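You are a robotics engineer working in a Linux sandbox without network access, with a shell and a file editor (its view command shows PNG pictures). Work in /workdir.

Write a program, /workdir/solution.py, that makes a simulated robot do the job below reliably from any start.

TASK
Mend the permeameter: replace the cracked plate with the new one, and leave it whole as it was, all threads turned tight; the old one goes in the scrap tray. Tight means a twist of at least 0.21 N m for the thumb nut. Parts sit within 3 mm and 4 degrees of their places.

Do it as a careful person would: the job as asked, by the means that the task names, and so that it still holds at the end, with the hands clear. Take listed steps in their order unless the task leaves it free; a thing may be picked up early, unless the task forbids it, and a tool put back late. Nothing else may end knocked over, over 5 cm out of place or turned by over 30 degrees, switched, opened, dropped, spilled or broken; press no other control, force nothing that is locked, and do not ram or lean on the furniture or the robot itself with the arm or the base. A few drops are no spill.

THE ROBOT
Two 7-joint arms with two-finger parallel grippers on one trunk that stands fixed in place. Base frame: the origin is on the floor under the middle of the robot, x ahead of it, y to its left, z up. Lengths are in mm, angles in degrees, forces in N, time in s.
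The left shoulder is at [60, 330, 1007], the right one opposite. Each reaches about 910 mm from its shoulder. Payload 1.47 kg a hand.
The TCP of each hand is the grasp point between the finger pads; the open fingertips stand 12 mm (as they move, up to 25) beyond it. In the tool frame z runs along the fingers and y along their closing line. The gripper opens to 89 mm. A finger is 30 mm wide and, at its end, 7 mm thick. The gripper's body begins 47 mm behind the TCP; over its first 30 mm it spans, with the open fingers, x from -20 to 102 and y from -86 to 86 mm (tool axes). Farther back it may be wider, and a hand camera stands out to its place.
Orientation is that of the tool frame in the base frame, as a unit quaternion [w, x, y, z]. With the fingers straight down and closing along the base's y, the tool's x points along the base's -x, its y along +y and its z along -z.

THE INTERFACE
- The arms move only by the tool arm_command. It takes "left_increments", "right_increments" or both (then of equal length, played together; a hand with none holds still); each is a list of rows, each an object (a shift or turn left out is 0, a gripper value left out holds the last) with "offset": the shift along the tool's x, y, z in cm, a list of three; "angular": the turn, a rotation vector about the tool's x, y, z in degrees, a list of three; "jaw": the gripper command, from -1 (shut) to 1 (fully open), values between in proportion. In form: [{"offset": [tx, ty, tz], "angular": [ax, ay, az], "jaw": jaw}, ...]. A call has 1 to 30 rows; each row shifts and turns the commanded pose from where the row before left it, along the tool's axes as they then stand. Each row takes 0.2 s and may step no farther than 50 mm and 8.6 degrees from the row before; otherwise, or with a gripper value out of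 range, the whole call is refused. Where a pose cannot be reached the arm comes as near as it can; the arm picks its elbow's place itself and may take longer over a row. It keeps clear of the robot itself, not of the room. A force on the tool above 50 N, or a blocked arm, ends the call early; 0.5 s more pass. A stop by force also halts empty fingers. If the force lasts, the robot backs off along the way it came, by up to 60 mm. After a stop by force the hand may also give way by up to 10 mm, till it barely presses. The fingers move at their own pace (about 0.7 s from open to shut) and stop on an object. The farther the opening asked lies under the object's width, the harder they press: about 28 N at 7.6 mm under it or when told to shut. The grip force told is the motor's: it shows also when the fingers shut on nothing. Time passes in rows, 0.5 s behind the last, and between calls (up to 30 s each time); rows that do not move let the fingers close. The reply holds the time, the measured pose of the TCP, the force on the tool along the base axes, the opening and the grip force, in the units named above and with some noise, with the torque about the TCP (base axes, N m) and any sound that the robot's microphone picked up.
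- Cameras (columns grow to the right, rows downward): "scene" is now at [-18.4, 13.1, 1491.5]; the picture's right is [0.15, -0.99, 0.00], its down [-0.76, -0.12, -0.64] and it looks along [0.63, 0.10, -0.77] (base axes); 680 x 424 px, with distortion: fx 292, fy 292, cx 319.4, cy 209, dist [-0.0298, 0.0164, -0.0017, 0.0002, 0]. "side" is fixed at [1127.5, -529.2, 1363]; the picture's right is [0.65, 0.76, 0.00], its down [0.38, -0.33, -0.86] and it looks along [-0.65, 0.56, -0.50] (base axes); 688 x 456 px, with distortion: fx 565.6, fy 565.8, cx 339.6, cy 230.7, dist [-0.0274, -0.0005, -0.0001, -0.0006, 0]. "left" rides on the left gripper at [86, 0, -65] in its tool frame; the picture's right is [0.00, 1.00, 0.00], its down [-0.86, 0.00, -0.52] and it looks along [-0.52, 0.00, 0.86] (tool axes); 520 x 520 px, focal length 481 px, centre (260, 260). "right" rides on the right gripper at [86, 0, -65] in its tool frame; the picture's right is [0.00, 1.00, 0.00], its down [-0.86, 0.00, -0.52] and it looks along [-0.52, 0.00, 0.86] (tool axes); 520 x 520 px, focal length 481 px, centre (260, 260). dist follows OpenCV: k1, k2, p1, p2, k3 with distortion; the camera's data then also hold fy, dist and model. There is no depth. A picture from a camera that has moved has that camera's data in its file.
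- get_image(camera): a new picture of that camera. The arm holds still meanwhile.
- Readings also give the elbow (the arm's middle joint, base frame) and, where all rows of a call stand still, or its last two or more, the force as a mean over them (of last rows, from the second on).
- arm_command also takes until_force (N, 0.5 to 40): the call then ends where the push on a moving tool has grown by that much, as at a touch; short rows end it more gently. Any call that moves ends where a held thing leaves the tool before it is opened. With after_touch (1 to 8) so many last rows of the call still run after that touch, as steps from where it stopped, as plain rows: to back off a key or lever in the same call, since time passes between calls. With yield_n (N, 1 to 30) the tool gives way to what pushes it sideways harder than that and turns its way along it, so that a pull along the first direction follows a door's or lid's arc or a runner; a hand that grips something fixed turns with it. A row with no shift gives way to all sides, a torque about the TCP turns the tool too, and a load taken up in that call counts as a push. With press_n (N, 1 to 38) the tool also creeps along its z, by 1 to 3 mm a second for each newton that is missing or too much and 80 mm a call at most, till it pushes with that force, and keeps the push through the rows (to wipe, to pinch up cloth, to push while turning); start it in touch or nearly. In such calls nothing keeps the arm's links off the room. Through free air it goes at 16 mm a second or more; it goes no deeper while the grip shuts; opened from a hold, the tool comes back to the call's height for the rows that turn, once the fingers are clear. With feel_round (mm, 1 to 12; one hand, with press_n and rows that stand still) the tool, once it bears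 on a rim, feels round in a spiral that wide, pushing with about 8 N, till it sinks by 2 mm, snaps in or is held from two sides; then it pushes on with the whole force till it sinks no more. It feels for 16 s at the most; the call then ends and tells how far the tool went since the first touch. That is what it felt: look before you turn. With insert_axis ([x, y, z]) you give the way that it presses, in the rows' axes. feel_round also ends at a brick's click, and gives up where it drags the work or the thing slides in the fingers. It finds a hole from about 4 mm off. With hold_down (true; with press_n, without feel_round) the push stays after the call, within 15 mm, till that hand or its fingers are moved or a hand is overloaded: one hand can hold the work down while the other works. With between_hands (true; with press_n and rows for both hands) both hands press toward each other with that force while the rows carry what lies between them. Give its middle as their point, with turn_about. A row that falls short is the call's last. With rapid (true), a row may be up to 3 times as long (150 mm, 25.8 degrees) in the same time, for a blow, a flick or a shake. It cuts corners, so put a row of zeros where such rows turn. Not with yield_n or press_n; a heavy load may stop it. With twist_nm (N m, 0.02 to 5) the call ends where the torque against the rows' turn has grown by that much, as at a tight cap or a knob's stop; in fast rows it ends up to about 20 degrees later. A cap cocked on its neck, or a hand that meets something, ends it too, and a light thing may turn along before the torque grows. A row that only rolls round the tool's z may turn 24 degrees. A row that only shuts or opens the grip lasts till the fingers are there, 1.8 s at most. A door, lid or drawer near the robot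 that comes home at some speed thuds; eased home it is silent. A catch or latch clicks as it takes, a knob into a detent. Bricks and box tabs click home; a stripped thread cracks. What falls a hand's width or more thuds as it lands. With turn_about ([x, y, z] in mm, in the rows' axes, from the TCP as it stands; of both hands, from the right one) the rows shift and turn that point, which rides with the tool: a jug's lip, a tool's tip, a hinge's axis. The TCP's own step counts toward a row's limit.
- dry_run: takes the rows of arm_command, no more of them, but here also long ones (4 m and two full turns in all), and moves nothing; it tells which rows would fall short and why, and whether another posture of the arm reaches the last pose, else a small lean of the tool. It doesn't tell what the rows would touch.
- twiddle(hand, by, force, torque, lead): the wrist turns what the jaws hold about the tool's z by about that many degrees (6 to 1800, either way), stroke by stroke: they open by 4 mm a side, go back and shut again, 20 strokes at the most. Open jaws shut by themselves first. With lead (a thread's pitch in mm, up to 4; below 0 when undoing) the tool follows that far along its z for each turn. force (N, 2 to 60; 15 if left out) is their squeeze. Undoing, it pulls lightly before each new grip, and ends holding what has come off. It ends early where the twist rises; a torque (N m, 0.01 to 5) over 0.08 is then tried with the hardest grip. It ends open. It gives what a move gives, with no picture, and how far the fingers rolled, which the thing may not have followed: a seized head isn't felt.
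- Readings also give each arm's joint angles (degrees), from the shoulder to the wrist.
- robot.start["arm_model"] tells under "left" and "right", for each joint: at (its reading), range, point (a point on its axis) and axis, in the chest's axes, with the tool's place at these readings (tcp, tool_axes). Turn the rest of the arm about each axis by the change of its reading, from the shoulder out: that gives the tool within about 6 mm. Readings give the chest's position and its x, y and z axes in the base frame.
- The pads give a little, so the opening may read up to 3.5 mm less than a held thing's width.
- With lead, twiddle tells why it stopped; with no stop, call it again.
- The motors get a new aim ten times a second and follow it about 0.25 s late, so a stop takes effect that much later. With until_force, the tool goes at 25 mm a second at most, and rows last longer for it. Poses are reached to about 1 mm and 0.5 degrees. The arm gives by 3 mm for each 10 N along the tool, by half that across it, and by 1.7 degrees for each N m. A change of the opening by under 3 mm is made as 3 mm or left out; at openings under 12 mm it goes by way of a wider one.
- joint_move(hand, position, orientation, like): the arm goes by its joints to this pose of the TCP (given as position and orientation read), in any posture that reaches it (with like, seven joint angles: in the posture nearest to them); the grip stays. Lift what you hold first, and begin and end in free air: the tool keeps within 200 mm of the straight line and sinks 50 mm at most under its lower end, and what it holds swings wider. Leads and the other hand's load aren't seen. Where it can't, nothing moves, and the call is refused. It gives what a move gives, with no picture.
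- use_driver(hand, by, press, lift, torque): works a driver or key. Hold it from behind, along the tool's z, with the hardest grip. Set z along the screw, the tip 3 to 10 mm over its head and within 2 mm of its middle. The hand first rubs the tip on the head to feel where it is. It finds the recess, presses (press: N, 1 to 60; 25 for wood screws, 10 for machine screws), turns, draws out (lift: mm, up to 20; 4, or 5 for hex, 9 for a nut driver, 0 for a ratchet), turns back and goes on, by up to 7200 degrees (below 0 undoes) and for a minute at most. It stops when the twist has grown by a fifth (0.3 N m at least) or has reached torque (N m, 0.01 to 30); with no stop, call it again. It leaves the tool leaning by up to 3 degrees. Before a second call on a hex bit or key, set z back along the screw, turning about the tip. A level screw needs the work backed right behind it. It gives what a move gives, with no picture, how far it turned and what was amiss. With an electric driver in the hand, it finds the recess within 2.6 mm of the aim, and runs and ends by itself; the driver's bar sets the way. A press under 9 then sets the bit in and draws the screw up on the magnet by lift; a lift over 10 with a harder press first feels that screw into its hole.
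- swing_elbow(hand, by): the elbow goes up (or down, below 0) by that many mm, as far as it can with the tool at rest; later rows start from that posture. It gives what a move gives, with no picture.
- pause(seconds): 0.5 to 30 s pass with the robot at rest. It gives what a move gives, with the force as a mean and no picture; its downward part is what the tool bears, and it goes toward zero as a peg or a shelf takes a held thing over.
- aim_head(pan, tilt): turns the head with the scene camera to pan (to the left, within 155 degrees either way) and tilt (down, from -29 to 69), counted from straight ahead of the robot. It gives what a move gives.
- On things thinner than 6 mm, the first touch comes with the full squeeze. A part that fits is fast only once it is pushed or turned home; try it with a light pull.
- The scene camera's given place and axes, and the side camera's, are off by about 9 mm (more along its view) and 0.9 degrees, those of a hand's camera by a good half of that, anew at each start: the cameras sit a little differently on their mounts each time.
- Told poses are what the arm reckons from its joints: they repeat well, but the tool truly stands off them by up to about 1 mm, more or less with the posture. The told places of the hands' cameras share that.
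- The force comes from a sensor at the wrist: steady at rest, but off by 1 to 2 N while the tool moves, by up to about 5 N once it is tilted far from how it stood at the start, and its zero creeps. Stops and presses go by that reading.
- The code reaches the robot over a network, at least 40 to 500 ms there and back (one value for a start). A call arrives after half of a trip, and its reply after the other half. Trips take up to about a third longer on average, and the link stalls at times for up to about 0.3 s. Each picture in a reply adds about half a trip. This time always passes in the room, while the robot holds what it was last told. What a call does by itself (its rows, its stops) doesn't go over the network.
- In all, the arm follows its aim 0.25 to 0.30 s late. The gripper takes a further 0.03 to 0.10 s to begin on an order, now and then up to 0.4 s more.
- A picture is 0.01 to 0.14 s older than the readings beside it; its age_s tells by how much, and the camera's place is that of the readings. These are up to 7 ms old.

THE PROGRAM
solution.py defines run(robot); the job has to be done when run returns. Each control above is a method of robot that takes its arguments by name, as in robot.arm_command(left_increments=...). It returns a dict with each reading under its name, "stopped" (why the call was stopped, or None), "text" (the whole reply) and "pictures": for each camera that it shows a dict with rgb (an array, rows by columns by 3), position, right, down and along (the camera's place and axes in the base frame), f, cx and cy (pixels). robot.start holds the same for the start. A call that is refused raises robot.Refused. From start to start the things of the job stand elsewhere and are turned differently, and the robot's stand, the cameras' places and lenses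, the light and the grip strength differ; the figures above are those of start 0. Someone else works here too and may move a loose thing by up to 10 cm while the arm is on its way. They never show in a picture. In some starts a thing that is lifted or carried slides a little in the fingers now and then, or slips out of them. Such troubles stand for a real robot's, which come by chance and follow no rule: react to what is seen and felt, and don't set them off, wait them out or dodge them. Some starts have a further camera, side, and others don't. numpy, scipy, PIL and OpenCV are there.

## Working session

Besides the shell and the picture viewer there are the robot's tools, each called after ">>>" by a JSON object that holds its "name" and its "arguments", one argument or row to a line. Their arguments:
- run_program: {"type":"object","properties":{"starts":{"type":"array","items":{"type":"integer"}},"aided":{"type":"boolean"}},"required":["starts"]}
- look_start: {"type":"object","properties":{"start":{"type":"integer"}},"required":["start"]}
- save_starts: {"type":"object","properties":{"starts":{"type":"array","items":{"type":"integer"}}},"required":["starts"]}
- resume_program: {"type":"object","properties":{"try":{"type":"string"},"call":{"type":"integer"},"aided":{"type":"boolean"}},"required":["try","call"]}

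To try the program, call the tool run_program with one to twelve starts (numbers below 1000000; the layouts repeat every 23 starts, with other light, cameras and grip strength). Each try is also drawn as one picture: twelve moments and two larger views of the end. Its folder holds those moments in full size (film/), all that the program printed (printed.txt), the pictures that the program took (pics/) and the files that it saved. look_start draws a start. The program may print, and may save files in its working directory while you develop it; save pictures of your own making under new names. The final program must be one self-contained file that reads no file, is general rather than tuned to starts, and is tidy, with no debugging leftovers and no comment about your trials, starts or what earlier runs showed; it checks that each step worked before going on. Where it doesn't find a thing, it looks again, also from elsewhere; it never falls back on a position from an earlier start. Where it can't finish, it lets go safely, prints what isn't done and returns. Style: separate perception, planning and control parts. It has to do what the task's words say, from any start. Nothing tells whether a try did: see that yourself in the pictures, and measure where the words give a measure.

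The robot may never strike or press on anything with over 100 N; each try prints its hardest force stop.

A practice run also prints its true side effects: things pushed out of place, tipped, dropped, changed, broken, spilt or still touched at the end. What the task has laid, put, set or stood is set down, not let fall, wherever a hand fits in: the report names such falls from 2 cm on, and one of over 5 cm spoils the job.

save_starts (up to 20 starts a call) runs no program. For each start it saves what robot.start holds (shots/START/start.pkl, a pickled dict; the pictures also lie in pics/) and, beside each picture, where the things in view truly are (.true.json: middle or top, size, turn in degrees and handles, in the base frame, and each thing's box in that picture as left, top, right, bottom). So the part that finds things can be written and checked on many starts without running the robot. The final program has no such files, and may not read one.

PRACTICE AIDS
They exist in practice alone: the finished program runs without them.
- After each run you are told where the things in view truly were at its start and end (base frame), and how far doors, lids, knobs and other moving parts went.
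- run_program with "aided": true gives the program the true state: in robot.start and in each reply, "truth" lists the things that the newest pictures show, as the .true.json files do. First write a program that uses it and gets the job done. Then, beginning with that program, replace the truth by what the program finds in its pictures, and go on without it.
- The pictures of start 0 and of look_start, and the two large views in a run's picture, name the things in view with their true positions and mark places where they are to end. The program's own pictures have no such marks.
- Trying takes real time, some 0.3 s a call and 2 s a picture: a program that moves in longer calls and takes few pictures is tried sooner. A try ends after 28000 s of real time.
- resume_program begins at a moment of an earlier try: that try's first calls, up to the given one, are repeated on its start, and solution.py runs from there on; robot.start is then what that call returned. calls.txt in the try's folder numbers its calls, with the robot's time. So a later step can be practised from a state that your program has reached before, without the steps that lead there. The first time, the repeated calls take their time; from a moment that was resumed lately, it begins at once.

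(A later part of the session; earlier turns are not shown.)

```bash
cd /workdir && cat src/p6*
```

```text
# ======================================================================
# THE JOB
# ======================================================================

TRIES = 6
LOOSE = 1.3     # how far over the head the nuts stand before they are tightened


class Job:
    """The steps of the repair. Each goes by what is seen, so that it can be begun again after a mishap."""

    def __init__(self, robot):
        self.link, self.bench = Link(robot), Bench()
        self.hands = {side: Hand(self.link, side, self.bench) for side in SHOULDER}
        self.main = self.active = self.hands["left"]    # the hand that works on the cell, and the one now at work
        self.home = None                                # where the cell is to stand at the end

    def steps(self):
        bench = self.bench
        return ([("find the cell, the new plate and the scrap tray", self.survey, ()),
                 ("slide the cell within reach", self.draw_near, ())]
                + [(f"take off the {part.name}", self.take_off, (part,)) for part in (*bench.nuts, bench.head, bench.ring)]
                + [("put the cracked plate in the scrap tray", self.scrap, (bench.old_plate,))]
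                + [(f"put on the {part.name}", self.put_on, (part,)) for part in (bench.new_plate, bench.ring, bench.head, *bench.nuts)]
                + [("tighten the thumb nuts", self.clamp, ()), ("leave the cell where it stood", self.put_back, ())])

    def attempt(self, step, *parts):
        for done in range(TRIES):
            try:
                if done:
                    self.recover(*parts)
                step(*parts)
                return True
            except Mishap as mishap:
                print(f"  {mishap}")
        return False

    def recover(self, part=None):
        """Empty the hand, and see whether the part has ended up on the cell or on the bench."""
        hand = self.active
        hand.aim = hand.pose
        if hand.load:
            hand.check_hold()
            self.park(hand)
        elif hand.read("gripper_force") > 5:
            hand.jaws(hand.opening + 14)
        hand.rise()
        if part and (part in self.bench.stack or span(part.place[:3, 3], self.bench.cell.place[:3, 3]) < SEARCH_REACH):
            self.inspect(part)
        if part in self.bench.loose:
            self.search(part)

    def stand_down(self):
        self.attempt(self.recover)
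        for hand in self.hands.values():
            self.attempt(hand.rest)

    def use(self, hand):
        if hand is not self.active:
            self.active.rest()
            self.active = hand
        return hand

    def hand_for(self, part, point):
        """The hand to work at a point: the main one, unless the other has to lean much less."""
        return min(self.hands.values(), key=lambda hand: (lean_needed(hand.side, part, point) + 10 * (hand is not self.main),
                                                          span(point, SHOULDER[hand.side])))

    # ------------------------------------------------------------------ looking

    def clues(self, part):
        """Rough places for a thing: where it was, then from the head's camera, then from high over the bench."""
        bench, middle = self.bench, np.array([650.0, 0.0, self.bench.level])
        if part.place is not None:
            yield part.place
        for pan in (0, 25, -25):
            self.active.rest()
            picture = self.link.look_from_head(pan)
            picture.screens += bench.screens(part)
            yield from (place for _, place in blobs(picture, part.shape, bench.level, middle, 500))
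        for side, heading in itertools.product(SHOULDER, (-20, 10, -45)):
            point = at_height(pose(SHOULDER[side] + 650 * direction(heading if side == "left" else -heading)), bench.level)[:3, 3]
            for picture in self.views(self.hands[side], [view_pose(side, point, bench.level, 400, 180)], part):
                yield from (place for _, place in blobs(picture, part.shape, bench.level, point, 300))

    def look_for(self, hand, sought):
        """A picture in which the other known things are marked."""
        picture = hand.look()
        picture.screens += self.bench.screens(sought)
        if sought is not self.bench.cell:
            picture.screens.append(self.bench.cell_solid())
        return picture

    def views(self, hand, tools, sought):
        """Pictures from those of the poses that the arm reaches."""
        for tool in (tool for tool in tools if tool is not None):
            try:
                self.use(hand).hover(tool)
            except OutOfReach:
                continue
            yield self.look_for(hand, sought)

    def sight(self, hand, picture, part, expected):
        """Note where the picture shows a thing on the bench; tells whether it does."""
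        bench, depth = self.bench, 0.3 if hand.calibrated else 12
        place = find(picture, part.shape, bench.standing(part, expected), SEARCH_REACH, depth, lambda point: bench.may_stand(part, point))
        if place is not None:
            part.place = bench.standing(part, place)
        return place is not None

    def search(self, part):
        for clue in self.clues(part):
            point = apply(at_height(clue, self.bench.level), part.shape.level * UP)
            outlooks = ((320, 180), (380, 120), (380, 240)) if clue is part.place else ((300, 180),)
            tools = {hand: [view_pose(side, point, self.bench.level, *outlook) for outlook in outlooks] for side, hand in self.hands.items()}
            hand = min(tools, key=lambda h: (tools[h][0] is None, span(point, SHOULDER[h.side]) - 200 * h.calibrated))
            if any(self.sight(hand, picture, part, clue) for picture in self.views(hand, tools[hand], part)):
                return
        raise Mishap(f"the {part.name} is nowhere to be seen")

    def calibrate(self, hand, part):
        """Find how the camera sits on the hand, by looking at a thing from all round; gives the pictures."""
        pictures, places, hand.mount = [], [], np.eye(4)
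        tools = views_all_round(hand.side, apply(part.place, part.shape.level * UP), self.bench.level, hand.roll > 180)
        for picture in self.views(hand, tools, part):
            place = find(picture, part.shape, part.place, 60, 12)
            if place is not None:
                pictures.append(picture)
                places.append(place)
        fit = calibrate(pictures, places, part.shape) if len(pictures) >= 3 else None
        if fit is None or fit.support < 0.8:
            self.search(part)
            raise Mishap(f"the views of the {part.name} did not agree")
        hand.mount, part.place, hand.calibrated = fit.mount, fit.place, True
        return pictures

    def correct_height(self, hand, part, error):
        """What the camera took for a thing's height was low by this much; so the camera sits higher on the hand."""
        hand.mount = inverse(CAMERA) @ shifted(CAMERA @ hand.mount, [0, 0, -error])
        part.place = shifted(part.place, error * UP)

    def over_seat(self, part):
        """Hover over a part's seat and take the cell's place anew; gives the picture."""
        bench, hand = self.bench, self.use(self.main)
        others = [p for p in bench.stack if p is not part]
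        stacks = [others + [part], others][::1 if part in bench.stack else -1]
        for _ in range(3):
            hand.hover(bench.plan_cell(hand.side, nominal_hold(part), bench.seat_of(part)[:3, 3]))
            hand.jaws(part.opening)
            picture = hand.look()
            picture.screens += bench.screens(part)
            before, place = bench.cell.place, find_cell(picture, stacks, bench.cell.place)
            if place is None:
                bench.cell.shape = cell_shape(stacks[0])
                self.search(bench.cell)
                self.use(hand)
            else:
                bench.cell.place = at_height(place, bench.level)
            if span(bench.cell.place[:3, 3], before[:3, 3]) > 15:
                self.home = bench.cell.place @ inverse(before) @ self.home
            elif place is not None:
                picture.screens.append((bench.cell.place, cell_shape(others).prisms))
                return picture
        raise Mishap("the cell could not be made out")

    def inspect(self, part):
        """See whether a part is on the cell, and note it; tells whether it sits in its seat."""
        bench, picture = self.bench, self.over_seat(part)
        place = find_on_cell(picture, part, bench.seat_of(part))
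        here, there = (bench.loose, bench.stack) if place is None else (bench.stack, bench.loose)
        if part in there:
            there.remove(part)
            here.append(part)
        if place is None:
            part.place = bench.cell.place if part.place is None else part.place
            return False
        part.place, error = place, inverse(bench.seat_of(part)) @ place
        return np.linalg.norm(error[:2, 3]) < 2.2 and abs(error[2, 3]) < 2.2 and tilt_of(error) < 3

    def height_of(self, nut):
        """How far a nut is seen to stand over its seat."""
        self.inspect(nut)
        if nut not in self.bench.stack:
            raise Mishap("the thumb nut is not on its post")
        return nut.place[2, 3] - self.bench.seat_of(nut)[2, 3]

    # ------------------------------------------------------------------ moving things about the bench

    def line_up(self, hand, part, leans):
        """Bring the hand close over a part on the bench, looking at it from high up and again from there; gives hold and pose."""
        looks = 0
        for _ in range(7):
            plan = self.bench.plan_grip(hand.side, part, leans)
            if plan is None:
                raise Mishap(f"the {part.name} lies where this hand can't grip it")
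            if looks == 2:
                return plan
            self.use(hand).hover(plan[1])
            if looks:
                hand.move(shifted(plan[1], 55 * UP), 20.0)
            before = part.place
            if self.sight(hand, self.look_for(hand, part), part, before):
                looks = looks + 1 if span(before[:3, 3], part.place[:3, 3]) < (30, 6)[looks] else 0
            else:
                self.search(part)
                looks = int(looks == 0 and span(before[:3, 3], part.place[:3, 3]) < 30)
        raise Mishap(f"the {part.name} does not stay where it is seen")

    def pick(self, hand, part, leans):
        """Grip a part on the bench, lift it a little and see that it is held well."""
        if not hand.calibrated:
            self.calibrate(hand, part)
            self.correct_height(hand, part, self.bench.standing(part, part.place)[2, 3] - part.place[2, 3])
        hand.jaws(part.opening)
        held, tool = self.line_up(hand, part, leans)
        hand.grasp(part, tool, 0.0)
        self.bench.loose.remove(part)
        hand.load, hand.held, gripped = part, held, hand.aim
        hand.move(shifted(gripped, 12 * UP), 4.0)
        if hand.check_hold() > 3:
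            hand.put_down(gripped)
            raise Mishap(f"the {part.name} was not held well")

    def park(self, hand, taker=None):
        plan = self.bench.plan_parking(hand.side, hand.load, hand.held, (taker or hand).side)
        if plan is None:
            raise Mishap(f"there is no room to put the {hand.load.name} down")
        try:
            hand.carry(plan[0])
            hand.put_down(plan[0])
        except Mishap:
            self.bench.rule_out(plan[1])
            raise

    def fetch(self, hand, part, leans):
        """Get a part from the bench into this hand; one that is too far for that is first put down nearer."""
        if self.bench.plan_grip(hand.side, part, leans) is None:
            helper = self.use(self.hand_for(part, part.place[:3, 3]))
            self.pick(helper, part, LEANS)
            self.park(helper, hand)
        self.pick(self.use(hand), part, leans)

    # ------------------------------------------------------------------ work on the cell

    def grip_on_cell(self, part):
        """The pose in which to grip a part where it was last seen on the cell."""
        return self.bench.plan_cell(self.main.side, nominal_hold(part), part.place[:3, 3])

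    def slide(self, goal):
        """Slide the whole cell by the bar of its head, taking a little of its weight."""
        bench, hand = self.bench, self.main
        if not self.inspect(bench.head):
            raise Mishap("the head is not in its seat")
        hand.grasp(bench.head, self.grip_on_cell(bench.head), 0.0)
        end = goal @ inverse(bench.cell.place) @ hand.aim
        hand.move(shifted(hand.aim, 2.5 * UP), 1.0)
        hand.move(shifted(end, 2.5 * UP), 2.0)
        for _ in range(3):
            hand.move(shifted(hand.aim, 0.7 * (end - hand.pose)[:3, 3] * [1, 1, 0]), 1.0)
        hand.move(at_height(hand.aim, end[2, 3]), 1.0)
        hand.jaws(bench.head.opening)
        bench.cell.place = goal
        self.inspect(bench.head)

    def turn(self, nut, by, torque):
        """Turn a nut that has just been looked at; tells why that ended early, if it did."""
        hand, seat = self.main, self.bench.seat_of(nut)[:3, 3]
        hand.approach(self.grip_on_cell(nut))
        return hand.twiddle(self.bench.plan_cell(hand.side, nominal_hold(nut), seat), nut.place[2, 3] - seat[2], by, torque)

    def take_out(self, part):
        """Lift a part off the cell, straight up till it is clear of what guides it."""
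        bench, hand = self.bench, self.main
        self.inspect(part)
        if part not in bench.stack:
            raise Mishap(f"the {part.name} is not on the cell")
        if part.shape is not NUT:
            hand.grasp(part, self.grip_on_cell(part), bench.level + BASE_TOP - part.place[2, 3])
        elif "come off" in self.turn(part, -4500, UNDO):
            hand.shut_on(part)
        else:
            raise Mishap("the thumb nut has not come off its thread")
        gripped = hand.aim
        clear = bench.plan_cell(hand.side, nominal_hold(part), (bench.level + part.entry + 9) * UP)
        if hand.feel(at_height(gripped, max(clear[2, 3], gripped[2, 3])), 2.0, 10.0) and hand.grips(part):
            hand.move(gripped, 2.0)
            raise Mishap(f"the {part.name} sticks")
        bench.stack.remove(part)
        hand.load, hand.held = part, nominal_hold(part)
        hand.check_hold()

    def insert(self, part):
        """Lower the held part into its seat; a nut only as far as the start of its thread."""
        bench, hand = self.bench, self.main
        seat = shifted(bench.seat_of(part), THREAD_TRAVEL * UP * (part.shape is NUT))
        hand.carry(bench.plan_cell(hand.side, hand.held, seat[:3, 3]))
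        hand.check_hold()
        if tilt_of(hand.held) > 2:
            raise Mishap(f"the {part.name} sits askew in the fingers")
        tool = bench.plan_cell(hand.side, hand.held, seat[:3, 3])
        above = shifted(tool, (bench.level + part.entry + 4 - seat[2, 3]) * UP)
        hand.approach(above)
        hand.trim(above)
        if not hand.ease_in(tool):
            hand.feel(above, 2.0, 10.0)
            raise Mishap(f"the {part.name} does not go down into its seat")
        bench.loose.remove(hand.let_go())
        bench.stack.append(part)
        part.place = seat

    def settle(self, part):
        """Tells whether a part sits in its seat; a nut is first turned till it stands just clear of the head."""
        if part.shape is not NUT:
            return self.inspect(part)
        for _ in range(4):
            excess = self.height_of(part) - LOOSE
            if abs(excess) < 0.8:
                return True
            self.turn(part, 360 * excess / PITCH, SNUG if excess > 0 else UNDO)
        return False

    # ------------------------------------------------------------------ the steps

    def survey(self):
        bench, cell = self.bench, self.bench.cell
        for hand in self.hands.values():
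            if not hand.resting:
                hand.move(aloft(hand.side, hand.aim, SHOULDER[hand.side][2] - 80))
                hand.rest()
        overview, middle = self.link.look_from_head(0), np.array([650.0, 0.0, bench.level])
        rough = {part: next(iter(blobs(overview, part.shape, bench.level, middle, 500)), (0, None)) for part in (cell, *bench.loose)}
        if cell.place is None:
            cell.place = rough[cell][1]
            self.search(cell)
        self.main = max(self.hands.values(), key=lambda hand: nut_slack(hand.side, cell.place))
        hand = self.use(self.main)
        hand.jaws(WIDE_OPEN)
        pictures = self.calibrate(hand, cell)
        hand.jaws(bench.head.opening)
        tool = bench.plan_cell(hand.side, nominal_hold(bench.head), apply(cell.place, bench.head.seat))
        tool = at_height(tool, cell.place[2, 3] + bench.head.seat[2] + HEAD_DISC_TOP + fingertip(hand.opening))
        hand.hover(tool)
        error = hand.touch_down(tool, 6.0)
        hand.rise()
        if abs(error) > 4.5:
            raise Mishap("the cell is not as high as it seemed")
        self.correct_height(hand, cell, error)
        bench.level, self.home = cell.place[2, 3], cell.place
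        for picture in pictures:
            picture.camera = picture.told @ hand.mount
        if rough[cell][1] is not None and span(rough[cell][1][:3, 3], cell.place[:3, 3]) < 80:
            overview.camera = overview.told = shifted(overview.camera, cell.place[:3, 3] - rough[cell][1][:3, 3])
        for part in bench.loose:
            found = [find_whole(picture, part.shape, cell.place, 400) for picture in pictures]
            found += [place for score, place in blobs(overview, part.shape, bench.level, middle, 500, 1) if score > 0.6]
            part.place = next((at_height(place, bench.level) for place in found if place is not None), None)
            if part.place is None:
                self.search(part)
        bench.chart(pictures, overview)

    def draw_near(self):
        if nut_slack(self.main.side, self.bench.cell.place) < 7:
            self.slide(drawn_near(self.main.side, self.bench.cell.place))
            if nut_slack(self.main.side, self.bench.cell.place) < 7:
                raise Mishap("the cell is still too far off")

    def take_off(self, part):
        if part in self.bench.stack:
            self.take_out(part)
            self.park(self.main)

    def scrap(self, plate):
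        bench = self.bench
        self.search(bench.tray)
        if plate in bench.stack or not bench.in_tray(plate.place[:3, 3]):
            point = bench.tray.place[:3, 3]
            hand = self.hand_for(plate, point)
            lean = lean_needed(hand.side, plate, point)
            if plate in bench.stack:
                self.take_out(plate)
                if hand is not self.main or lean > 12:
                    self.park(self.main, hand)
            if not hand.load:
                self.fetch(hand, plate, [angle for angle in LEANS if angle >= min(lean, LEANS[-1])])
            plan = bench.plan_scrap(hand.side, hand.held)
            if plan is None:
                raise Mishap("the scrap tray is out of this hand's reach")
            hand.carry(plan[1])
            hand.put_down(plan[1])
            self.search(bench.tray)
            self.search(plate)
        if not bench.in_tray(plate.place[:3, 3]):
            raise Mishap("the cracked plate is not in the scrap tray")
        bench.loose.remove(plate)

    def put_on(self, part):
        if part in self.bench.stack:
            if self.settle(part):
                return
            self.take_off(part)
        self.over_seat(part)
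        self.fetch(self.main, part, [0])
        self.insert(part)
        if not self.settle(part):
            raise Mishap(f"the {part.name} does not sit in its seat")

    def clamp(self):
        """Tighten the nuts by turns, since one tightened alone tips the head and jams the other."""
        first, second = sorted(self.bench.nuts, key=lambda nut: nut.place[2, 3])
        self.put_on(first)
        self.put_on(second)
        turns = [(second, 900, SNUG), (second, -120, UNDO), (first, 900, SNUG)] + [(second, 900, TIGHT), (first, 900, TIGHT)] * 2
        for nut, by, torque in turns:
            self.height_of(nut)
            if "torque asked" not in self.turn(nut, by, torque) and torque == TIGHT:
                raise Mishap("a thumb nut has not become tight")
        if max(abs(self.height_of(nut)) for nut in (first, second)) > 1.8:
            raise Mishap("the head is not clamped level")

    def put_back(self):
        for allowance in (2.5, 3.0, 8.0, 20.0):
            error = inverse(self.home) @ self.bench.cell.place
            if max(np.linalg.norm(error[:3, 3]), abs(yaw_of(error))) < allowance:
                return
            self.slide(self.home)
        raise Mishap("the cell has not come back to its place")


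def run(robot):
    job = Job(robot)
    steps = job.steps()
    while steps:
        what, step, parts = steps[0]
        print(what)
        if not job.attempt(step, *parts):
            break
        steps.pop(0)
    job.stand_down()
    print("Not done: " + "; ".join(what for what, _, _ in steps) if steps else "The permeameter is mended.")
```

```bash
cd /workdir && for r in runs/01[89]_* runs/02[0-4]_*; do echo "== $r: $(grep '^  ' $r/printed.txt | grep -v '^   ' | sort | uniq -c | tr '\n' ';' | cut -c1-260)"; done; cat dev/wrap.py; cat dev/lg.sh; cat /tmp/lay.py
```

```text
== runs/018_start12: 
== runs/018_start13: 
== runs/018_start18: 
== runs/019_start0: 
== runs/019_start1: 
== runs/019_start11: 
== runs/019_start14: 
== runs/019_start15: 
== runs/019_start16: 
== runs/019_start17: 
== runs/019_start19: 
== runs/019_start20: 
== runs/019_start21: 
== runs/019_start22: 
== runs/019_start6: 
== runs/020_start10: 
== runs/020_start11: 
== runs/020_start12: 
== runs/020_start13: 
== runs/020_start17: 
== runs/020_start2: 
== runs/020_start3: 
== runs/020_start4: 
== runs/020_start5: 
== runs/020_start7: 
== runs/020_start8: 
== runs/020_start9: 
== runs/021_start13: 
== runs/021_start2: 
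== runs/021_start3: 
== runs/021_start8: 
== runs/021_start9: 
== runs/022_start13: 
== runs/022_start2: 
== runs/022_start3: 
== runs/022_start4: 
== runs/022_start8: 
== runs/022_start9: 
== runs/023_start13: 
== runs/023_start2:       1   File "solution.py", line 1656, in _curve;      1   File "solution.py", line 975, in play;      1   File "solution.py", line 993, in feel;      1   File "solution.py", line 996, in approach;
== runs/023_start3: 
== runs/023_start5:       1   File "solution.py", line 1007, in trim;      1   File "solution.py", line 1656, in _curve;      1   File "solution.py", line 975, in play;      1   File "solution.py", line 981, in follow;      1   File "solution.py", line 986, in move;
== runs/023_start8: 
== runs/023_start9: 
== runs/024_start13: 
== runs/024_start2: 
== runs/024_start3: 
== runs/024_start4: 
== runs/024_start5: 
== runs/024_start7:       1   File "solution.py", line 1275, in over_seat;      1   File "solution.py", line 1279, in inspect;      1   File "solution.py", line 1293, in height_of;      1   File "solution.py", line 1639, in run;      1   File "solution.py", line 1695, in _exp;
== runs/024_start8:       1   File "solution.py", line 1058, in touch_down;      1   File "solution.py", line 1639, in run;      1   File "solution.py", line 1684, in _exp;
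== runs/024_start9:       1   File "solution.py", line 1012, in rise;      1   File "solution.py", line 983, in follow;      1   File "solution.py", line 986, in move;


# ---------------------------------------------------------------- development wrapper
import pickle, time, sys, traceback, builtins
np.set_printoptions(suppress=True, linewidth=220, precision=1)
_LOG = open('log.txt', 'w', buffering=1)
_S = dict(n=0, pic=0, truth={}, t0=time.time(), clock=0, job=None)
def _log(*a): builtins.print(*a, file=_LOG)
def print(*a):
    _log('#####', '%.0fs' % _S['clock'], *a)
    if a and (a[0].startswith('  ') or a[0].startswith(('Not', 'The'))): builtins.print('%.0fs' % _S['clock'], *a)
def _where():
    f = sys._getframe(2); out = []
    while f:
        if f.f_code.co_name in ('attempt',): break
        if not f.f_code.co_name.startswith(('_', '<')) and f.f_code.co_name not in ('call', 'play', 'picture', 'wrapped'): out.append(f.f_code.co_name)
        f = f.f_back
    return '<'.join(out[:4])
def _rel():
    h = [t for t in _S['truth'] or [] if t['name'] == 'cell base']
    ns = sorted([t for t in _S['truth'] or [] if t['name'] == 'thumb nut' and 830 < t['centre'][2] < 852], key=lambda t: t['centre'][0] + t['centre'][1] * 0.37)
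    return [int(wrap(t['yaw'] - h[0]['yaw'])) for t in ns] if h else []
def _nuts():
    r = _rel()
    return ' N%s' % r if r else ''
class _Robot:
    def __init__(s, r): s.r = r; s.start = r.start; s.Refused = r.Refused
    def __getattr__(s, name):
        def wrapped(**k):
            rep = getattr(s.r, name)(**k); _S['n'] += 1
            if 'truth' in rep: _S['truth'] = rep['truth']
            if name == 'get_image':
                _log('%d get_image %s  [%s]' % (_S['n'], k['camera'], _where())); return rep
            _S['clock'] = rep.get('clock', 0)
            side = k.get('hand') or ('left' if 'left_increments' in k else 'right')
            rows = k.get(side + '_increments')
            opt = {a: b for a, b in k.items() if not a.endswith('increments') and a != 'hand'}
            what = name if rows is None else 'jaw' if 'jaw' in rows[0] else 'idle' if not rows[0] else '%drows' % len(rows)
            extra = [l for l in rep['text'].split('\n') if not l.startswith(('left', 'right', 'chest', 'head', 'clock')) and l.strip()]
            _log('%d %.0fs %s %s %s p%s F%s Mz %.2f w %.1f g %.0f J7 %.0f %s [%s]' % (_S['n'], _S['clock'], side[0], what, opt or '', np.array(rep[side + '_position']), np.array(rep[side + '_wrist_force']), rep[side + '_moment'][2],
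                 rep[side + '_grip_width'], rep[side + '_gripper_force'], rep[side + '_joint angles'][6], ' | '.join(extra)[:400] + _nuts(), _where()))
            return rep
        return wrapped
_Pinit = Picture.__init__
def _init(s, data, tcp=None, opening=None, mount=np.eye(4), cast=None):
    _Pinit(s, data, tcp, opening, mount, cast); s.n = _S['n']; s.truth = _S['truth']
    pickle.dump(dict(tcp=tcp, w=opening, mount=mount, cast=cast, truth=_S['truth']), open('p%03d.pkl' % s.n, 'wb'))
Picture.__init__ = _init
_NAMES = {id(NUT): 'thumb nut', id(HEAD): 'cell head', id(RING): 'brass soil ring', id(OLD_PLATE): 'cracked plate', id(NEW_PLATE): 'new plate', id(TRAY): 'scrap'}
def _desc(pic, shape, place):
    name = _NAMES.get(id(shape), 'cell')
    if place is None: return '%s NONE' % name
    s = '%s at %s yaw %.1f tilt %.1f' % (name, place[:3, 3], yaw_of(place), tilt_of(place))
    try:
        f = fit_edges([pic], shape, place, np.zeros(6)); s += ' sup %.2f/%d pur %.2f' % (f.support, f.edges, purity(pic, shape, place))
    except Exception as e: s += ' ?%r' % e
    ts = [t for t in pic.truth or [] if t['name'] == (name if name != 'cell' else 'cell base')]
    if ts:
        g = lambda t: np.array(t.get('centre') or t.get('top'))
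        t = min(ts, key=lambda t: span(g(t), place[:3, 3])); c = g(t) - (direction(t['yaw']) * 10.6 if name == 'cell' else 0)
        s += '  ERR %s z %.1f' % (place[:2, 3] - c[:2], place[2, 3] - t.get('foot_top_z', [740])[0]) + (' yaw %.1f' % wrap(yaw_of(place) - t['yaw'], 180) if shape.period == 180 else '') + (' ttilt %s' % t['tilt'] if t.get('tilt') else '')
    return s
def _spy(name, shape_of, place_of):
    fn = globals()[name]
    def spied(pic, *a, **k):
        _S['depth'] = _S.get('depth', 0) + 1
        out = fn(pic, *a, **k); _S['depth'] -= 1
        if not _S['depth']:
            pickle.dump((name, pic.n, [(p, [(q.outline, q.low, q.high) for q in ps]) for p, ps in pic.screens], None if out is None else place_of(pic, out),
                         [(q.outline, q.low, q.high, q.edges) for q in shape_of(a).prisms], [x for x in a if isinstance(x, np.ndarray)]), _FITS); _FITS.flush()
            _log('      %s #%d: %s' % (name, pic.n, _desc(pic, shape_of(a), None if out is None else place_of(pic, out))),
                 '' if name != 'find_in_hand' or out is None else 'held %s change %s' % (out[:3, 3], out[:3, 3] - a[1][:3, 3]))
        return out
    globals()[name] = spied
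_FITS = open('fits.pkl', 'wb')
_spy('find', lambda a: a[0], lambda p, o: o)
_spy('find_cell', lambda a: cell_shape(a[0][0]), lambda p, o: o)
_spy('find_on_cell', lambda a: a[0].shape, lambda p, o: o)
_spy('find_in_hand', lambda a: a[0], lambda p, o: p.tool @ o)
_cal = calibrate
def calibrate(pictures, places, shape):
    f = _cal(pictures, places, shape); _log('      calibrate', len(pictures), 'mount', f.mount[:3, 3], rotvec(f.mount[:3, :3]), 'sup %.2f' % f.support, f.place[:3, 3]); return f
_chart = Bench.chart
def _chart2(s, *a):
    _chart(s, *a); pickle.dump((s.grid, s.room, s.headroom, s.cell.place, [p.place for p in s.loose]), open('map.pkl', 'wb'))
Bench.chart = _chart2
_run = run
def run(robot):
    try: _run(_Robot(robot))
    except Exception:
        _log(traceback.format_exc()); builtins.print(traceback.format_exc()[-900:])
    builtins.print('calls', _S['n'], 'sim', _S['clock'], 'real %.0f' % (time.time() - _S['t0']))
#!/bin/bash
# lg.sh RUN PATTERN BEFORE AFTER [NTH]
f=/workdir/runs/$1/log.txt; n=$(grep -n -E "$2" $f | sed -n "${5:-1}p" | cut -d: -f1)
sed -n "$((n-$3>0?n-$3:1)),$((n+$4))p" $f | sed -E 's/stopped in row ([0-9]+) \((left|right) hand\): the force on the tool changed by as much as was asked; the commanded pose now lies on the row.s line, as far along as the tool got/TOUCH \1/; s/\{.until_force.: ([0-9.]+)\}/u\1/; s/; the commanded pose is now the measured one//; s/  +/ /g' | grep -v -E "idle.*\[(look|touch_down)|get_image" | cut -c1-${W:-210}
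exec(open('/workdir/dev/lib.py').read())
import json
for s in range(23):
    f=f'/workdir/shots/{s}/pics/000_scene.true.json'
    if not os.path.exists(f): print(s,'none');continue
    j=json.load(open(f)); tr=j if isinstance(j,list) else [v for v in j.values() if isinstance(v,list)][0]
    if s==2: print([ (t['name'],t.get('size')) for t in tr])
    h=[t for t in tr if t['name']=='cell head']
    if not h: print(s,'no head');continue
    h=h[0];cell=upright([*h['centre'][:2],740],h['yaw'])
    side=max(SHOULDER,key=lambda k:nut_slack(k,cell))
    sl=lambda x,z:slack(side,tool_pose(apply(cell,[x,0,z]),0.0))
    print(s,side,'rel yaw %4d'%wrap(h['yaw']-azimuth(side,cell[:3,3]),180),'nut top %5.1f seated %5.1f'%(min(sl(x,145) for x in(-50,50)),min(sl(x,122) for x in (-50,50))),'centre head-high %5.1f'%sl(0,150),'plate %5.1f'%sl(0,45))
```

```bash
cd /workdir && ls runs/019_start15 runs/024_start7; ls runs/024_start7/pics | head -50; cat runs/024_start7/printed.txt | head -40
```

```text
runs/019_start15:
calls.txt
film
film.png
fits.pkl
log.txt
map.pkl
p006.pkl
p009.pkl
p013.pkl
p016.pkl
p019.pkl
p022.pkl
p025.pkl
p035.pkl
p051.pkl
p063.pkl
p090.pkl
p102.pkl
p107.pkl
p119.pkl
p124.pkl
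p135.pkl
p139.pkl
p148.pkl
p159.pkl
p162.pkl
p165.pkl
p168.pkl
p171.pkl
p175.pkl
p179.pkl
p187.pkl
p198.pkl
p201.pkl
p206.pkl
p210.pkl
p214.pkl
p222.pkl
p233.pkl
p237.pkl
p245.pkl
p249.pkl
p260.pkl
p264.pkl
p268.pkl
p272.pkl
p277.pkl
p281.pkl
p297.pkl
p301.pkl
p305.pkl
p309.pkl
p314.pkl
p321.pkl
p324.pkl
p327.pkl
p330.pkl
p333.pkl
p336.pkl
p339.pkl
p342.pkl
p345.pkl
p348.pkl
p351.pkl
p354.pkl
p357.pkl
p360.pkl
p363.pkl
p366.pkl
p370.pkl
p373.pkl
p376.pkl
p380.pkl
p383.pkl
p387.pkl
p390.pkl
p393.pkl
p396.pkl
p399.pkl
p402.pkl
p405.pkl
p408.pkl
p411.pkl
p414.pkl
p417.pkl
p420.pkl
p423.pkl
p426.pkl
p429.pkl
p432.pkl
p436.pkl
p439.pkl
p442.pkl
p446.pkl
p449.pkl
p453.pkl
p456.pkl
p460.pkl
p464.pkl
p467.pkl
p470.pkl
p473.pkl
p476.pkl
p479.pkl
p482.pkl
p485.pkl
p488.pkl
p491.pkl
p494.pkl
p497.pkl
p500.pkl
p503.pkl
p506.pkl
p509.pkl
p513.pkl
p516.pkl
p519.pkl
p523.pkl
p526.pkl
p530.pkl
p533.pkl
p536.pkl
p539.pkl
p542.pkl
p545.pkl
p548.pkl
p551.pkl
p554.pkl
p557.pkl
p560.pkl
p563.pkl
p567.pkl
p571.pkl
p574.pkl
p577.pkl
p580.pkl
p583.pkl
p586.pkl
p589.pkl
p592.pkl
p595.pkl
p598.pkl
p601.pkl
p604.pkl
p607.pkl
p611.pkl
p616.pkl
p619.pkl
p622.pkl
p626.pkl
p629.pkl
p633.pkl
p636.pkl
p639.pkl
p642.pkl
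p645.pkl
p648.pkl
p651.pkl
p654.pkl
p657.pkl
p660.pkl
p663.pkl
p666.pkl
p670.pkl
p675.pkl
p678.pkl
pics
printed.txt
solution.py

runs/024_start7:
calls.txt
film
film.png
fits.pkl
log.txt
map.pkl
p006.pkl
p009.pkl
p013.pkl
p016.pkl
p019.pkl
p022.pkl
p025.pkl
p035.pkl
p051.pkl
p062.pkl
p083.pkl
p094.pkl
p099.pkl
p1000.pkl
p1003.pkl
p1007.pkl
p1010.pkl
p1014.pkl
p1017.pkl
p1020.pkl
p1024.pkl
p1027.pkl
p1031.pkl
p1034.pkl
p1038.pkl
p1041.pkl
p1044.pkl
p1048.pkl
p1051.pkl
p1055.pkl
p1058.pkl
p1062.pkl
p1065.pkl
p1069.pkl
p1072.pkl
p1076.pkl
p1079.pkl
p1083.pkl
p1086.pkl
p110.pkl
p115.pkl
p126.pkl
p135.pkl
p146.pkl
p150.pkl
p153.pkl
p156.pkl
p159.pkl
p162.pkl
p166.pkl
p169.pkl
p173.pkl
p177.pkl
p180.pkl
p183.pkl
p186.pkl
p189.pkl
p193.pkl
p196.pkl
p200.pkl
p204.pkl
p207.pkl
p210.pkl
p213.pkl
p216.pkl
p220.pkl
p223.pkl
p227.pkl
p231.pkl
p234.pkl
p237.pkl
p240.pkl
p243.pkl
p247.pkl
p250.pkl
p254.pkl
p258.pkl
p261.pkl
p264.pkl
p267.pkl
p270.pkl
p274.pkl
p277.pkl
p281.pkl
p285.pkl
p288.pkl
p291.pkl
p294.pkl
p297.pkl
p301.pkl
p305.pkl
p309.pkl
p313.pkl
p318.pkl
p321.pkl
p331.pkl
p341.pkl
p345.pkl
p349.pkl
p353.pkl
p358.pkl
p361.pkl
p373.pkl
p383.pkl
p387.pkl
p391.pkl
p395.pkl
p400.pkl
p403.pkl
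p413.pkl
p423.pkl
p427.pkl
p431.pkl
p435.pkl
p440.pkl
p443.pkl
p449.pkl
p459.pkl
p463.pkl
p467.pkl
p471.pkl
p475.pkl
p479.pkl
p483.pkl
p487.pkl
p492.pkl
p503.pkl
p507.pkl
p512.pkl
p515.pkl
p528.pkl
p531.pkl
p534.pkl
p537.pkl
p540.pkl
p543.pkl
p546.pkl
p549.pkl
p552.pkl
p555.pkl
p558.pkl
p561.pkl
p564.pkl
p567.pkl
p570.pkl
p574.pkl
p577.pkl
p580.pkl
p583.pkl
p587.pkl
p591.pkl
p594.pkl
p597.pkl
p600.pkl
p603.pkl
p606.pkl
p610.pkl
p613.pkl
p616.pkl
p618.pkl
p629.pkl
p633.pkl
p637.pkl
p641.pkl
p646.pkl
p649.pkl
p655.pkl
p665.pkl
p669.pkl
p673.pkl
p677.pkl
p682.pkl
p685.pkl
p693.pkl
p703.pkl
p707.pkl
p711.pkl
p715.pkl
p720.pkl
p723.pkl
p731.pkl
p741.pkl
p745.pkl
p749.pkl
p753.pkl
p758.pkl
p761.pkl
p774.pkl
p784.pkl
p788.pkl
p792.pkl
p796.pkl
p801.pkl
p804.pkl
p823.pkl
p826.pkl
p830.pkl
p833.pkl
p837.pkl
p840.pkl
p844.pkl
p847.pkl
p851.pkl
p854.pkl
p858.pkl
p861.pkl
p865.pkl
p868.pkl
p872.pkl
p875.pkl
p879.pkl
p882.pkl
p886.pkl
p889.pkl
p893.pkl
p896.pkl
p900.pkl
p903.pkl
p907.pkl
p910.pkl
p914.pkl
p917.pkl
p921.pkl
p924.pkl
p928.pkl
p931.pkl
p935.pkl
p938.pkl
p942.pkl
p945.pkl
p948.pkl
p952.pkl
p955.pkl
p959.pkl
p962.pkl
p966.pkl
p969.pkl
p972.pkl
p976.pkl
p979.pkl
p983.pkl
p986.pkl
p990.pkl
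p993.pkl
p996.pkl
pics
printed.txt
solution.py
000_left.json
000_left.png
000_right.json
000_right.png
000_scene.json
000_scene.png
000_side.json
000_side.png
007_scene.json
007_scene.png
011_left.json
011_left.png
016_left.json
016_left.png
020_left.json
020_left.png
024_left.json
024_left.png
027_left.json
027_left.png
031_left.json
031_left.png
045_left.json
045_left.png
065_left.json
065_left.png
077_left.json
077_left.png
1001_left.json
1001_left.png
1005_left.json
1005_left.png
1008_left.json
1008_left.png
1012_left.json
1012_left.png
1015_left.json
1015_left.png
1018_left.json
1018_left.png
1022_left.json
1022_left.png
1025_left.json
1025_left.png
1029_left.json
1029_left.png
102_left.json
102_left.png
1032_left.json
1032_left.png
V 5
692s   the views of the new plate did not agree
746s   the views of the new plate did not agree
798s   the views of the new plate did not agree
850s   the views of the new plate did not agree
902s   the views of the new plate did not agree
956s   the views of the new plate did not agree
1004s   the soil ring does not go down into its seat
1077s   the soil ring does not go down into its seat
1148s   the soil ring does not go down into its seat
1213s   the soil ring does not go down into its seat
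1254s   the soil ring lies where this hand can't grip it
1340s   the soil ring does not go down into its seat
1534s   the cell is nowhere to be seen
1613s   the head does not go down into its seat
1686s   the head does not go down into its seat
1757s   the head does not go down into its seat
1833s   the head does not go down into its seat
1911s   the head does not go down into its seat
1916s   the head slipped out of the fingers
1951s   the cell could not be made out
1989s   the cell could not be made out
2026s   the cell could not be made out
2063s   the cell could not be made out
2101s   the cell could not be made out
2134s   the cell could not be made out
2172s   the cell could not be made out
2209s   the cell could not be made out
2247s   the cell could not be made out
2286s   the cell could not be made out
2324s   the cell could not be made out
Traceback (most recent call last):
  File "solution.py", line 1639, in run
    try: _run(_Robot(robot))
         ~~~~^^^^^^^^^^^^^^^
  File "solution.py", line 1695, in _exp
    job.height_of(A); builtins.print('A', _ang(A))
    ~~~~~~~~~~~~~^^^
  File "solution.py", line 1293, in height_of
    self.inspect(nut)
```

```bash
cd /workdir && for r in runs/01[5-9]_* runs/02[0-4]_*; do m=$(grep -E '^[0-9]+s   ' $r/printed.txt | cut -c1-60 | sed 's/  */ /g' | head -8 | tr '\n' ';'); [ -n "$m" ] && echo "== ${r#runs/}: $m"; done; echo; grep -n -E "find #|calibrate|#####" runs/024_start7/log.txt | sed -n '1,200p' | grep -A14 -m1 -B14 "did not agree" | cut -c1-200
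```

```text
== 016_start0: 719s the new plate sits askew in the fingers;783s the new plate sits askew in the fingers;846s the new plate sits askew in the fingers;906s the new plate sits askew in the fingers;966s the new plate sits askew in the fingers;1023s the new plate sits askew in the fingers;
== 016_start2: 490s the thumb nut slipped out of the fingers;723s the new plate sits askew in the fingers;772s the new plate sits askew in the fingers;819s the new plate sits askew in the fingers;874s the new plate sits askew in the fingers;879s the new plate slipped out of the fingers;933s the new plate sits askew in the fingers;
== 016_start3: 718s the views of the new plate did not agree;838s the new plate sits askew in the fingers;890s the new plate sits askew in the fingers;944s the new plate sits askew in the fingers;997s the new plate sits askew in the fingers;1043s the fingers closed to 39 mm, not on the new plate;
== 016_start4: 762s the new plate sits askew in the fingers;812s the new plate sits askew in the fingers;858s the new plate sits askew in the fingers;910s the new plate sits askew in the fingers;959s the new plate sits askew in the fingers;1005s the new plate sits askew in the fingers;
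== 016_start6: 765s the new plate sits askew in the fingers;800s the fingers closed to 39 mm, not on the new plate;828s the new plate sits askew in the fingers;872s the new plate sits askew in the fingers;917s the new plate sits askew in the fingers;965s the new plate sits askew in the fingers;
== 016_start9: 685s the new plate sits askew in the fingers;726s the new plate sits askew in the fingers;768s the new plate sits askew in the fingers;811s the new plate sits askew in the fingers;853s the new plate sits askew in the fingers;899s the new plate sits askew in the fingers;
== 017_start0: 1166s the thumb nut has not gone all the way down;1201s the thumb nut has not gone all the way down;1228s the thumb nut has not gone all the way down;1255s the thumb nut has not gone all the way down;1284s the thumb nut has not gone all the way down;1311s the thumb nut has not gone all the way down;
== 017_start1: 1029s the thumb nut slipped out of the fingers;1156s the thumb nut has not gone all the way down;1185s the thumb nut has not gone all the way down;1217s the thumb nut has not gone all the way down;1245s the thumb nut has not gone all the way down;1272s the thumb nut has not gone all the way down;
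== 017_start10: 1261s the thumb nut has not gone all the way down;1292s the thumb nut has not gone all the way down;1324s the thumb nut has not gone all the way down;1364s the thumb nut has not gone all the way down;1398s the thumb nut has not gone all the way down;1427s the thumb nut has not gone all the way down;
== 017_start11: 571s the soil ring is not on the cell;694s the soil ring is nowhere to be seen;800s a pose was out of reach;929s the soil ring is nowhere to be seen;1052s the soil ring is nowhere to be seen;1174s the soil ring is nowhere to be seen;
== 017_start2: 1125s the thumb nut has not gone all the way down;1159s the thumb nut has not gone all the way down;1191s the thumb nut has not gone all the way down;1225s the thumb nut has not gone all the way down;1253s the thumb nut has not gone all the way down;1290s the thumb nut has not gone all the way down;
== 017_start5: 1252s the thumb nut has not gone all the way down;1294s the thumb nut has not gone all the way down;1328s the thumb nut has not gone all the way down;1365s the thumb nut has not gone all the way down;1399s the thumb nut has not gone all the way down;1434s the thumb nut has not gone all the way down;
== 017_start7: 896s the cell could not be made out;940s the cell could not be made out;985s the cell could not be made out;1030s the cell could not be made out;1076s the cell could not be made out;1121s the cell could not be made out;
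== 017_start8: 517s the head slipped out of the fingers;796s the new plate does not go down into its seat;802s the new plate slipped out of the fingers;1287s the thumb nut lies where this hand can't grip it;1296s the thumb nut lies where this hand can't grip it;1304s the thumb nut lies where this hand can't grip it;1313s the thumb nut lies where this hand can't grip it;1353s the thumb nut lies where this hand can't grip it;
== 019_start0: 1040s the thumb nut lies where this hand can't grip it;
== 019_start1: 685s the new plate does not sit in its seat;
== 019_start14: 557s the soil ring slipped out of the fingers;
== 019_start15: 874s the head slipped out of the fingers;987s the head is nowhere to be seen;1098s the head is nowhere to be seen;1226s the head is nowhere to be seen;1391s the head is nowhere to be seen;1483s the head is nowhere to be seen;
== 019_start16: 585s the cracked plate slipped out of the fingers;
== 019_start17: 289s the thumb nut is not on the cell;456s the thumb nut is nowhere to be seen;622s the thumb nut is nowhere to be seen;791s the thumb nut is nowhere to be seen;948s the thumb nut is nowhere to be seen;1064s the thumb nut is nowhere to be seen;
== 019_start20: 714s the cracked plate was not held well;752s the cracked plate was not held well;791s the cracked plate was not held well;921s something is in the hand's way;1059s the thumb nut was not held well;
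== 019_start22: 271s the thumb nut slipped out of the fingers;
== 020_start10: 578s something is in the hand's way;
== 020_start11: 602s the arm was stopped: stopped in row 2 (left hand): th;
== 020_start17: 494s the arm was stopped: stopped in row 1 (left hand): th;
== 020_start7: 615s something is in the hand's way;
== 021_start2: 880s the fingers closed to 16 mm, not on the thumb nut;
== 022_start2: 715s the fingers closed to 16 mm, not on the thumb nut;
== 023_start2: 712s the fingers closed to 38 mm, not on the new plate;
== 024_start3: 719s the views of the new plate did not agree;797s the new plate was not held well;
== 024_start5: 802s the thumb nut was not held well;
== 024_start7: 692s the views of the new plate did not agree;746s the views of the new plate did not agree;798s the views of the new plate did not agree;850s the views of the new plate did not agree;902s the views of the new plate did not agree;956s the views of the new plate did not agree;1004s the soil ring does not go down into its seat;1077s the soil ring does not go down into its seat;

186:152 665s r idle  p[749.9 -30.7 911.5] F[ 0.5  0.7 -0.1] Mz -0.09 w 88.8 g 0 J7 -64  [look<look_for<views<calibrate]
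187:153 get_image right  [look<look_for<views<calibrate]
188:      find #153: new plate at [ 798.5 -119.5  733.7] yaw 0.0 tilt 0.0 sup 0.65/34 pur 1.00  ERR [ 4.5 -7.5] z -6.3 
190:155 669s r idle  p[ 810.7 -115.1  912.2] F[ 0.5  0.9 -0.8] Mz -0.05 w 88.8 g 0 J7 -13  [look<look_for<views<calibrate]
191:156 get_image right  [look<look_for<views<calibrate]
192:      find #156: new plate at [ 793.5 -114.4  738.2] yaw 0.0 tilt 0.0 sup 1.00/64 pur 1.00  ERR [-0.5 -2.4] z -1.8 
194:158 675s r idle  p[ 803.9 -219.   912. ] F[ 0.6  0.9 -0.1] Mz 0.00 w 88.8 g 0 J7 37  [look<look_for<views<calibrate]
195:159 get_image right  [look<look_for<views<calibrate]
196:      find #159: new plate at [ 790.5 -107.7  734.3] yaw 0.0 tilt 0.0 sup 0.65/34 pur 1.00  ERR [-3.5  4.3] z -5.7 
198:161 680s r idle  p[ 793.1 -183.3  912. ] F[ 0.5  0.7 -0.4] Mz -0.03 w 88.8 g 0 J7 112  [look<look_for<views<calibrate]
199:162 get_image right  [look<look_for<views<calibrate]
200:      find #162: new plate at [ 793.2 -103.7  731.6] yaw 0.0 tilt 0.0 sup 0.68/66 pur 1.00  ERR [-0.8  8.3] z -8.4 
201:      calibrate 5 mount [ -1.5   1.8 -11.8] [-0.5 -0.2  0.4] sup 0.69 [ 791.3 -112.7  749.7]
206:      find #166: new plate at [ 794.3 -112.6  739.2] yaw 0.0 tilt 0.0 sup 1.00/32 pur 1.00  ERR [ 0.3 -0.6] z -0.8 
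207:##### 692s   the views of the new plate did not agree
211:      find #169: new plate at [ 794.5 -112.7  739.2] yaw 0.0 tilt 0.0 sup 1.00/32 pur 1.00  ERR [ 0.5 -0.7] z -0.8 
219:176 714s r idle  p[ 781.9 -174.5  911.6] F[ 0.9  0.8 -0.2] Mz -0.02 w 88.8 g 0 J7 113  [look<look_for<views<calibrate]
220:177 get_image right  [look<look_for<views<calibrate]
221:      find #177: new plate at [ 791.1 -111.5  740.2] yaw 0.0 tilt 0.0 sup 0.92/66 pur 1.00  ERR [-2.9  0.5] z 0.2 
223:179 719s r idle  p[ 792.5 -214.5  912.1] F[ 0.8  0.5 -0.5] Mz 0.01 w 88.8 g 0 J7 39  [look<look_for<views<calibrate]
224:180 get_image right  [look<look_for<views<calibrate]
225:      find #180: new plate at [ 792.5 -113.7  740.3] yaw 0.0 tilt 0.0 sup 0.91/34 pur 1.00  ERR [-1.5 -1.7] z 0.3 
227:182 723s r idle  p[ 797.7 -110.8  911.9] F[ 0.7  0.5 -0.4] Mz -0.03 w 88.8 g 0 J7 -13  [look<look_for<views<calibrate]
228:183 get_image right  [look<look_for<views<calibrate]
229:      find #183: new plate at [ 793.9 -114.4  738.5] yaw 0.0 tilt 0.0 sup 1.00/64 pur 1.00  ERR [-0.1 -2.4] z -1.5 
231:185 728s r idle  p[736.3 -27.3 911.8] F[ 0.8  0.6 -0.2] Mz -0.07 w 88.8 g 0 J7 -63  [look<look_for<views<calibrate]
232:186 get_image right  [look<look_for<views<calibrate]
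233:      find #186: new plate at [ 798.7 -118.4  734.7] yaw 0.0 tilt 0.0 sup 0.65/34 pur 1.00  ERR [ 4.7 -6.4] z -5.3 
235:188 732s r idle  p[754.  -82.9 912.2] F[ 0.5  1.1 -0.4] Mz -0.01 w 88.8 g 0 J7 -140  [look<look_for<views<calibrate]
```

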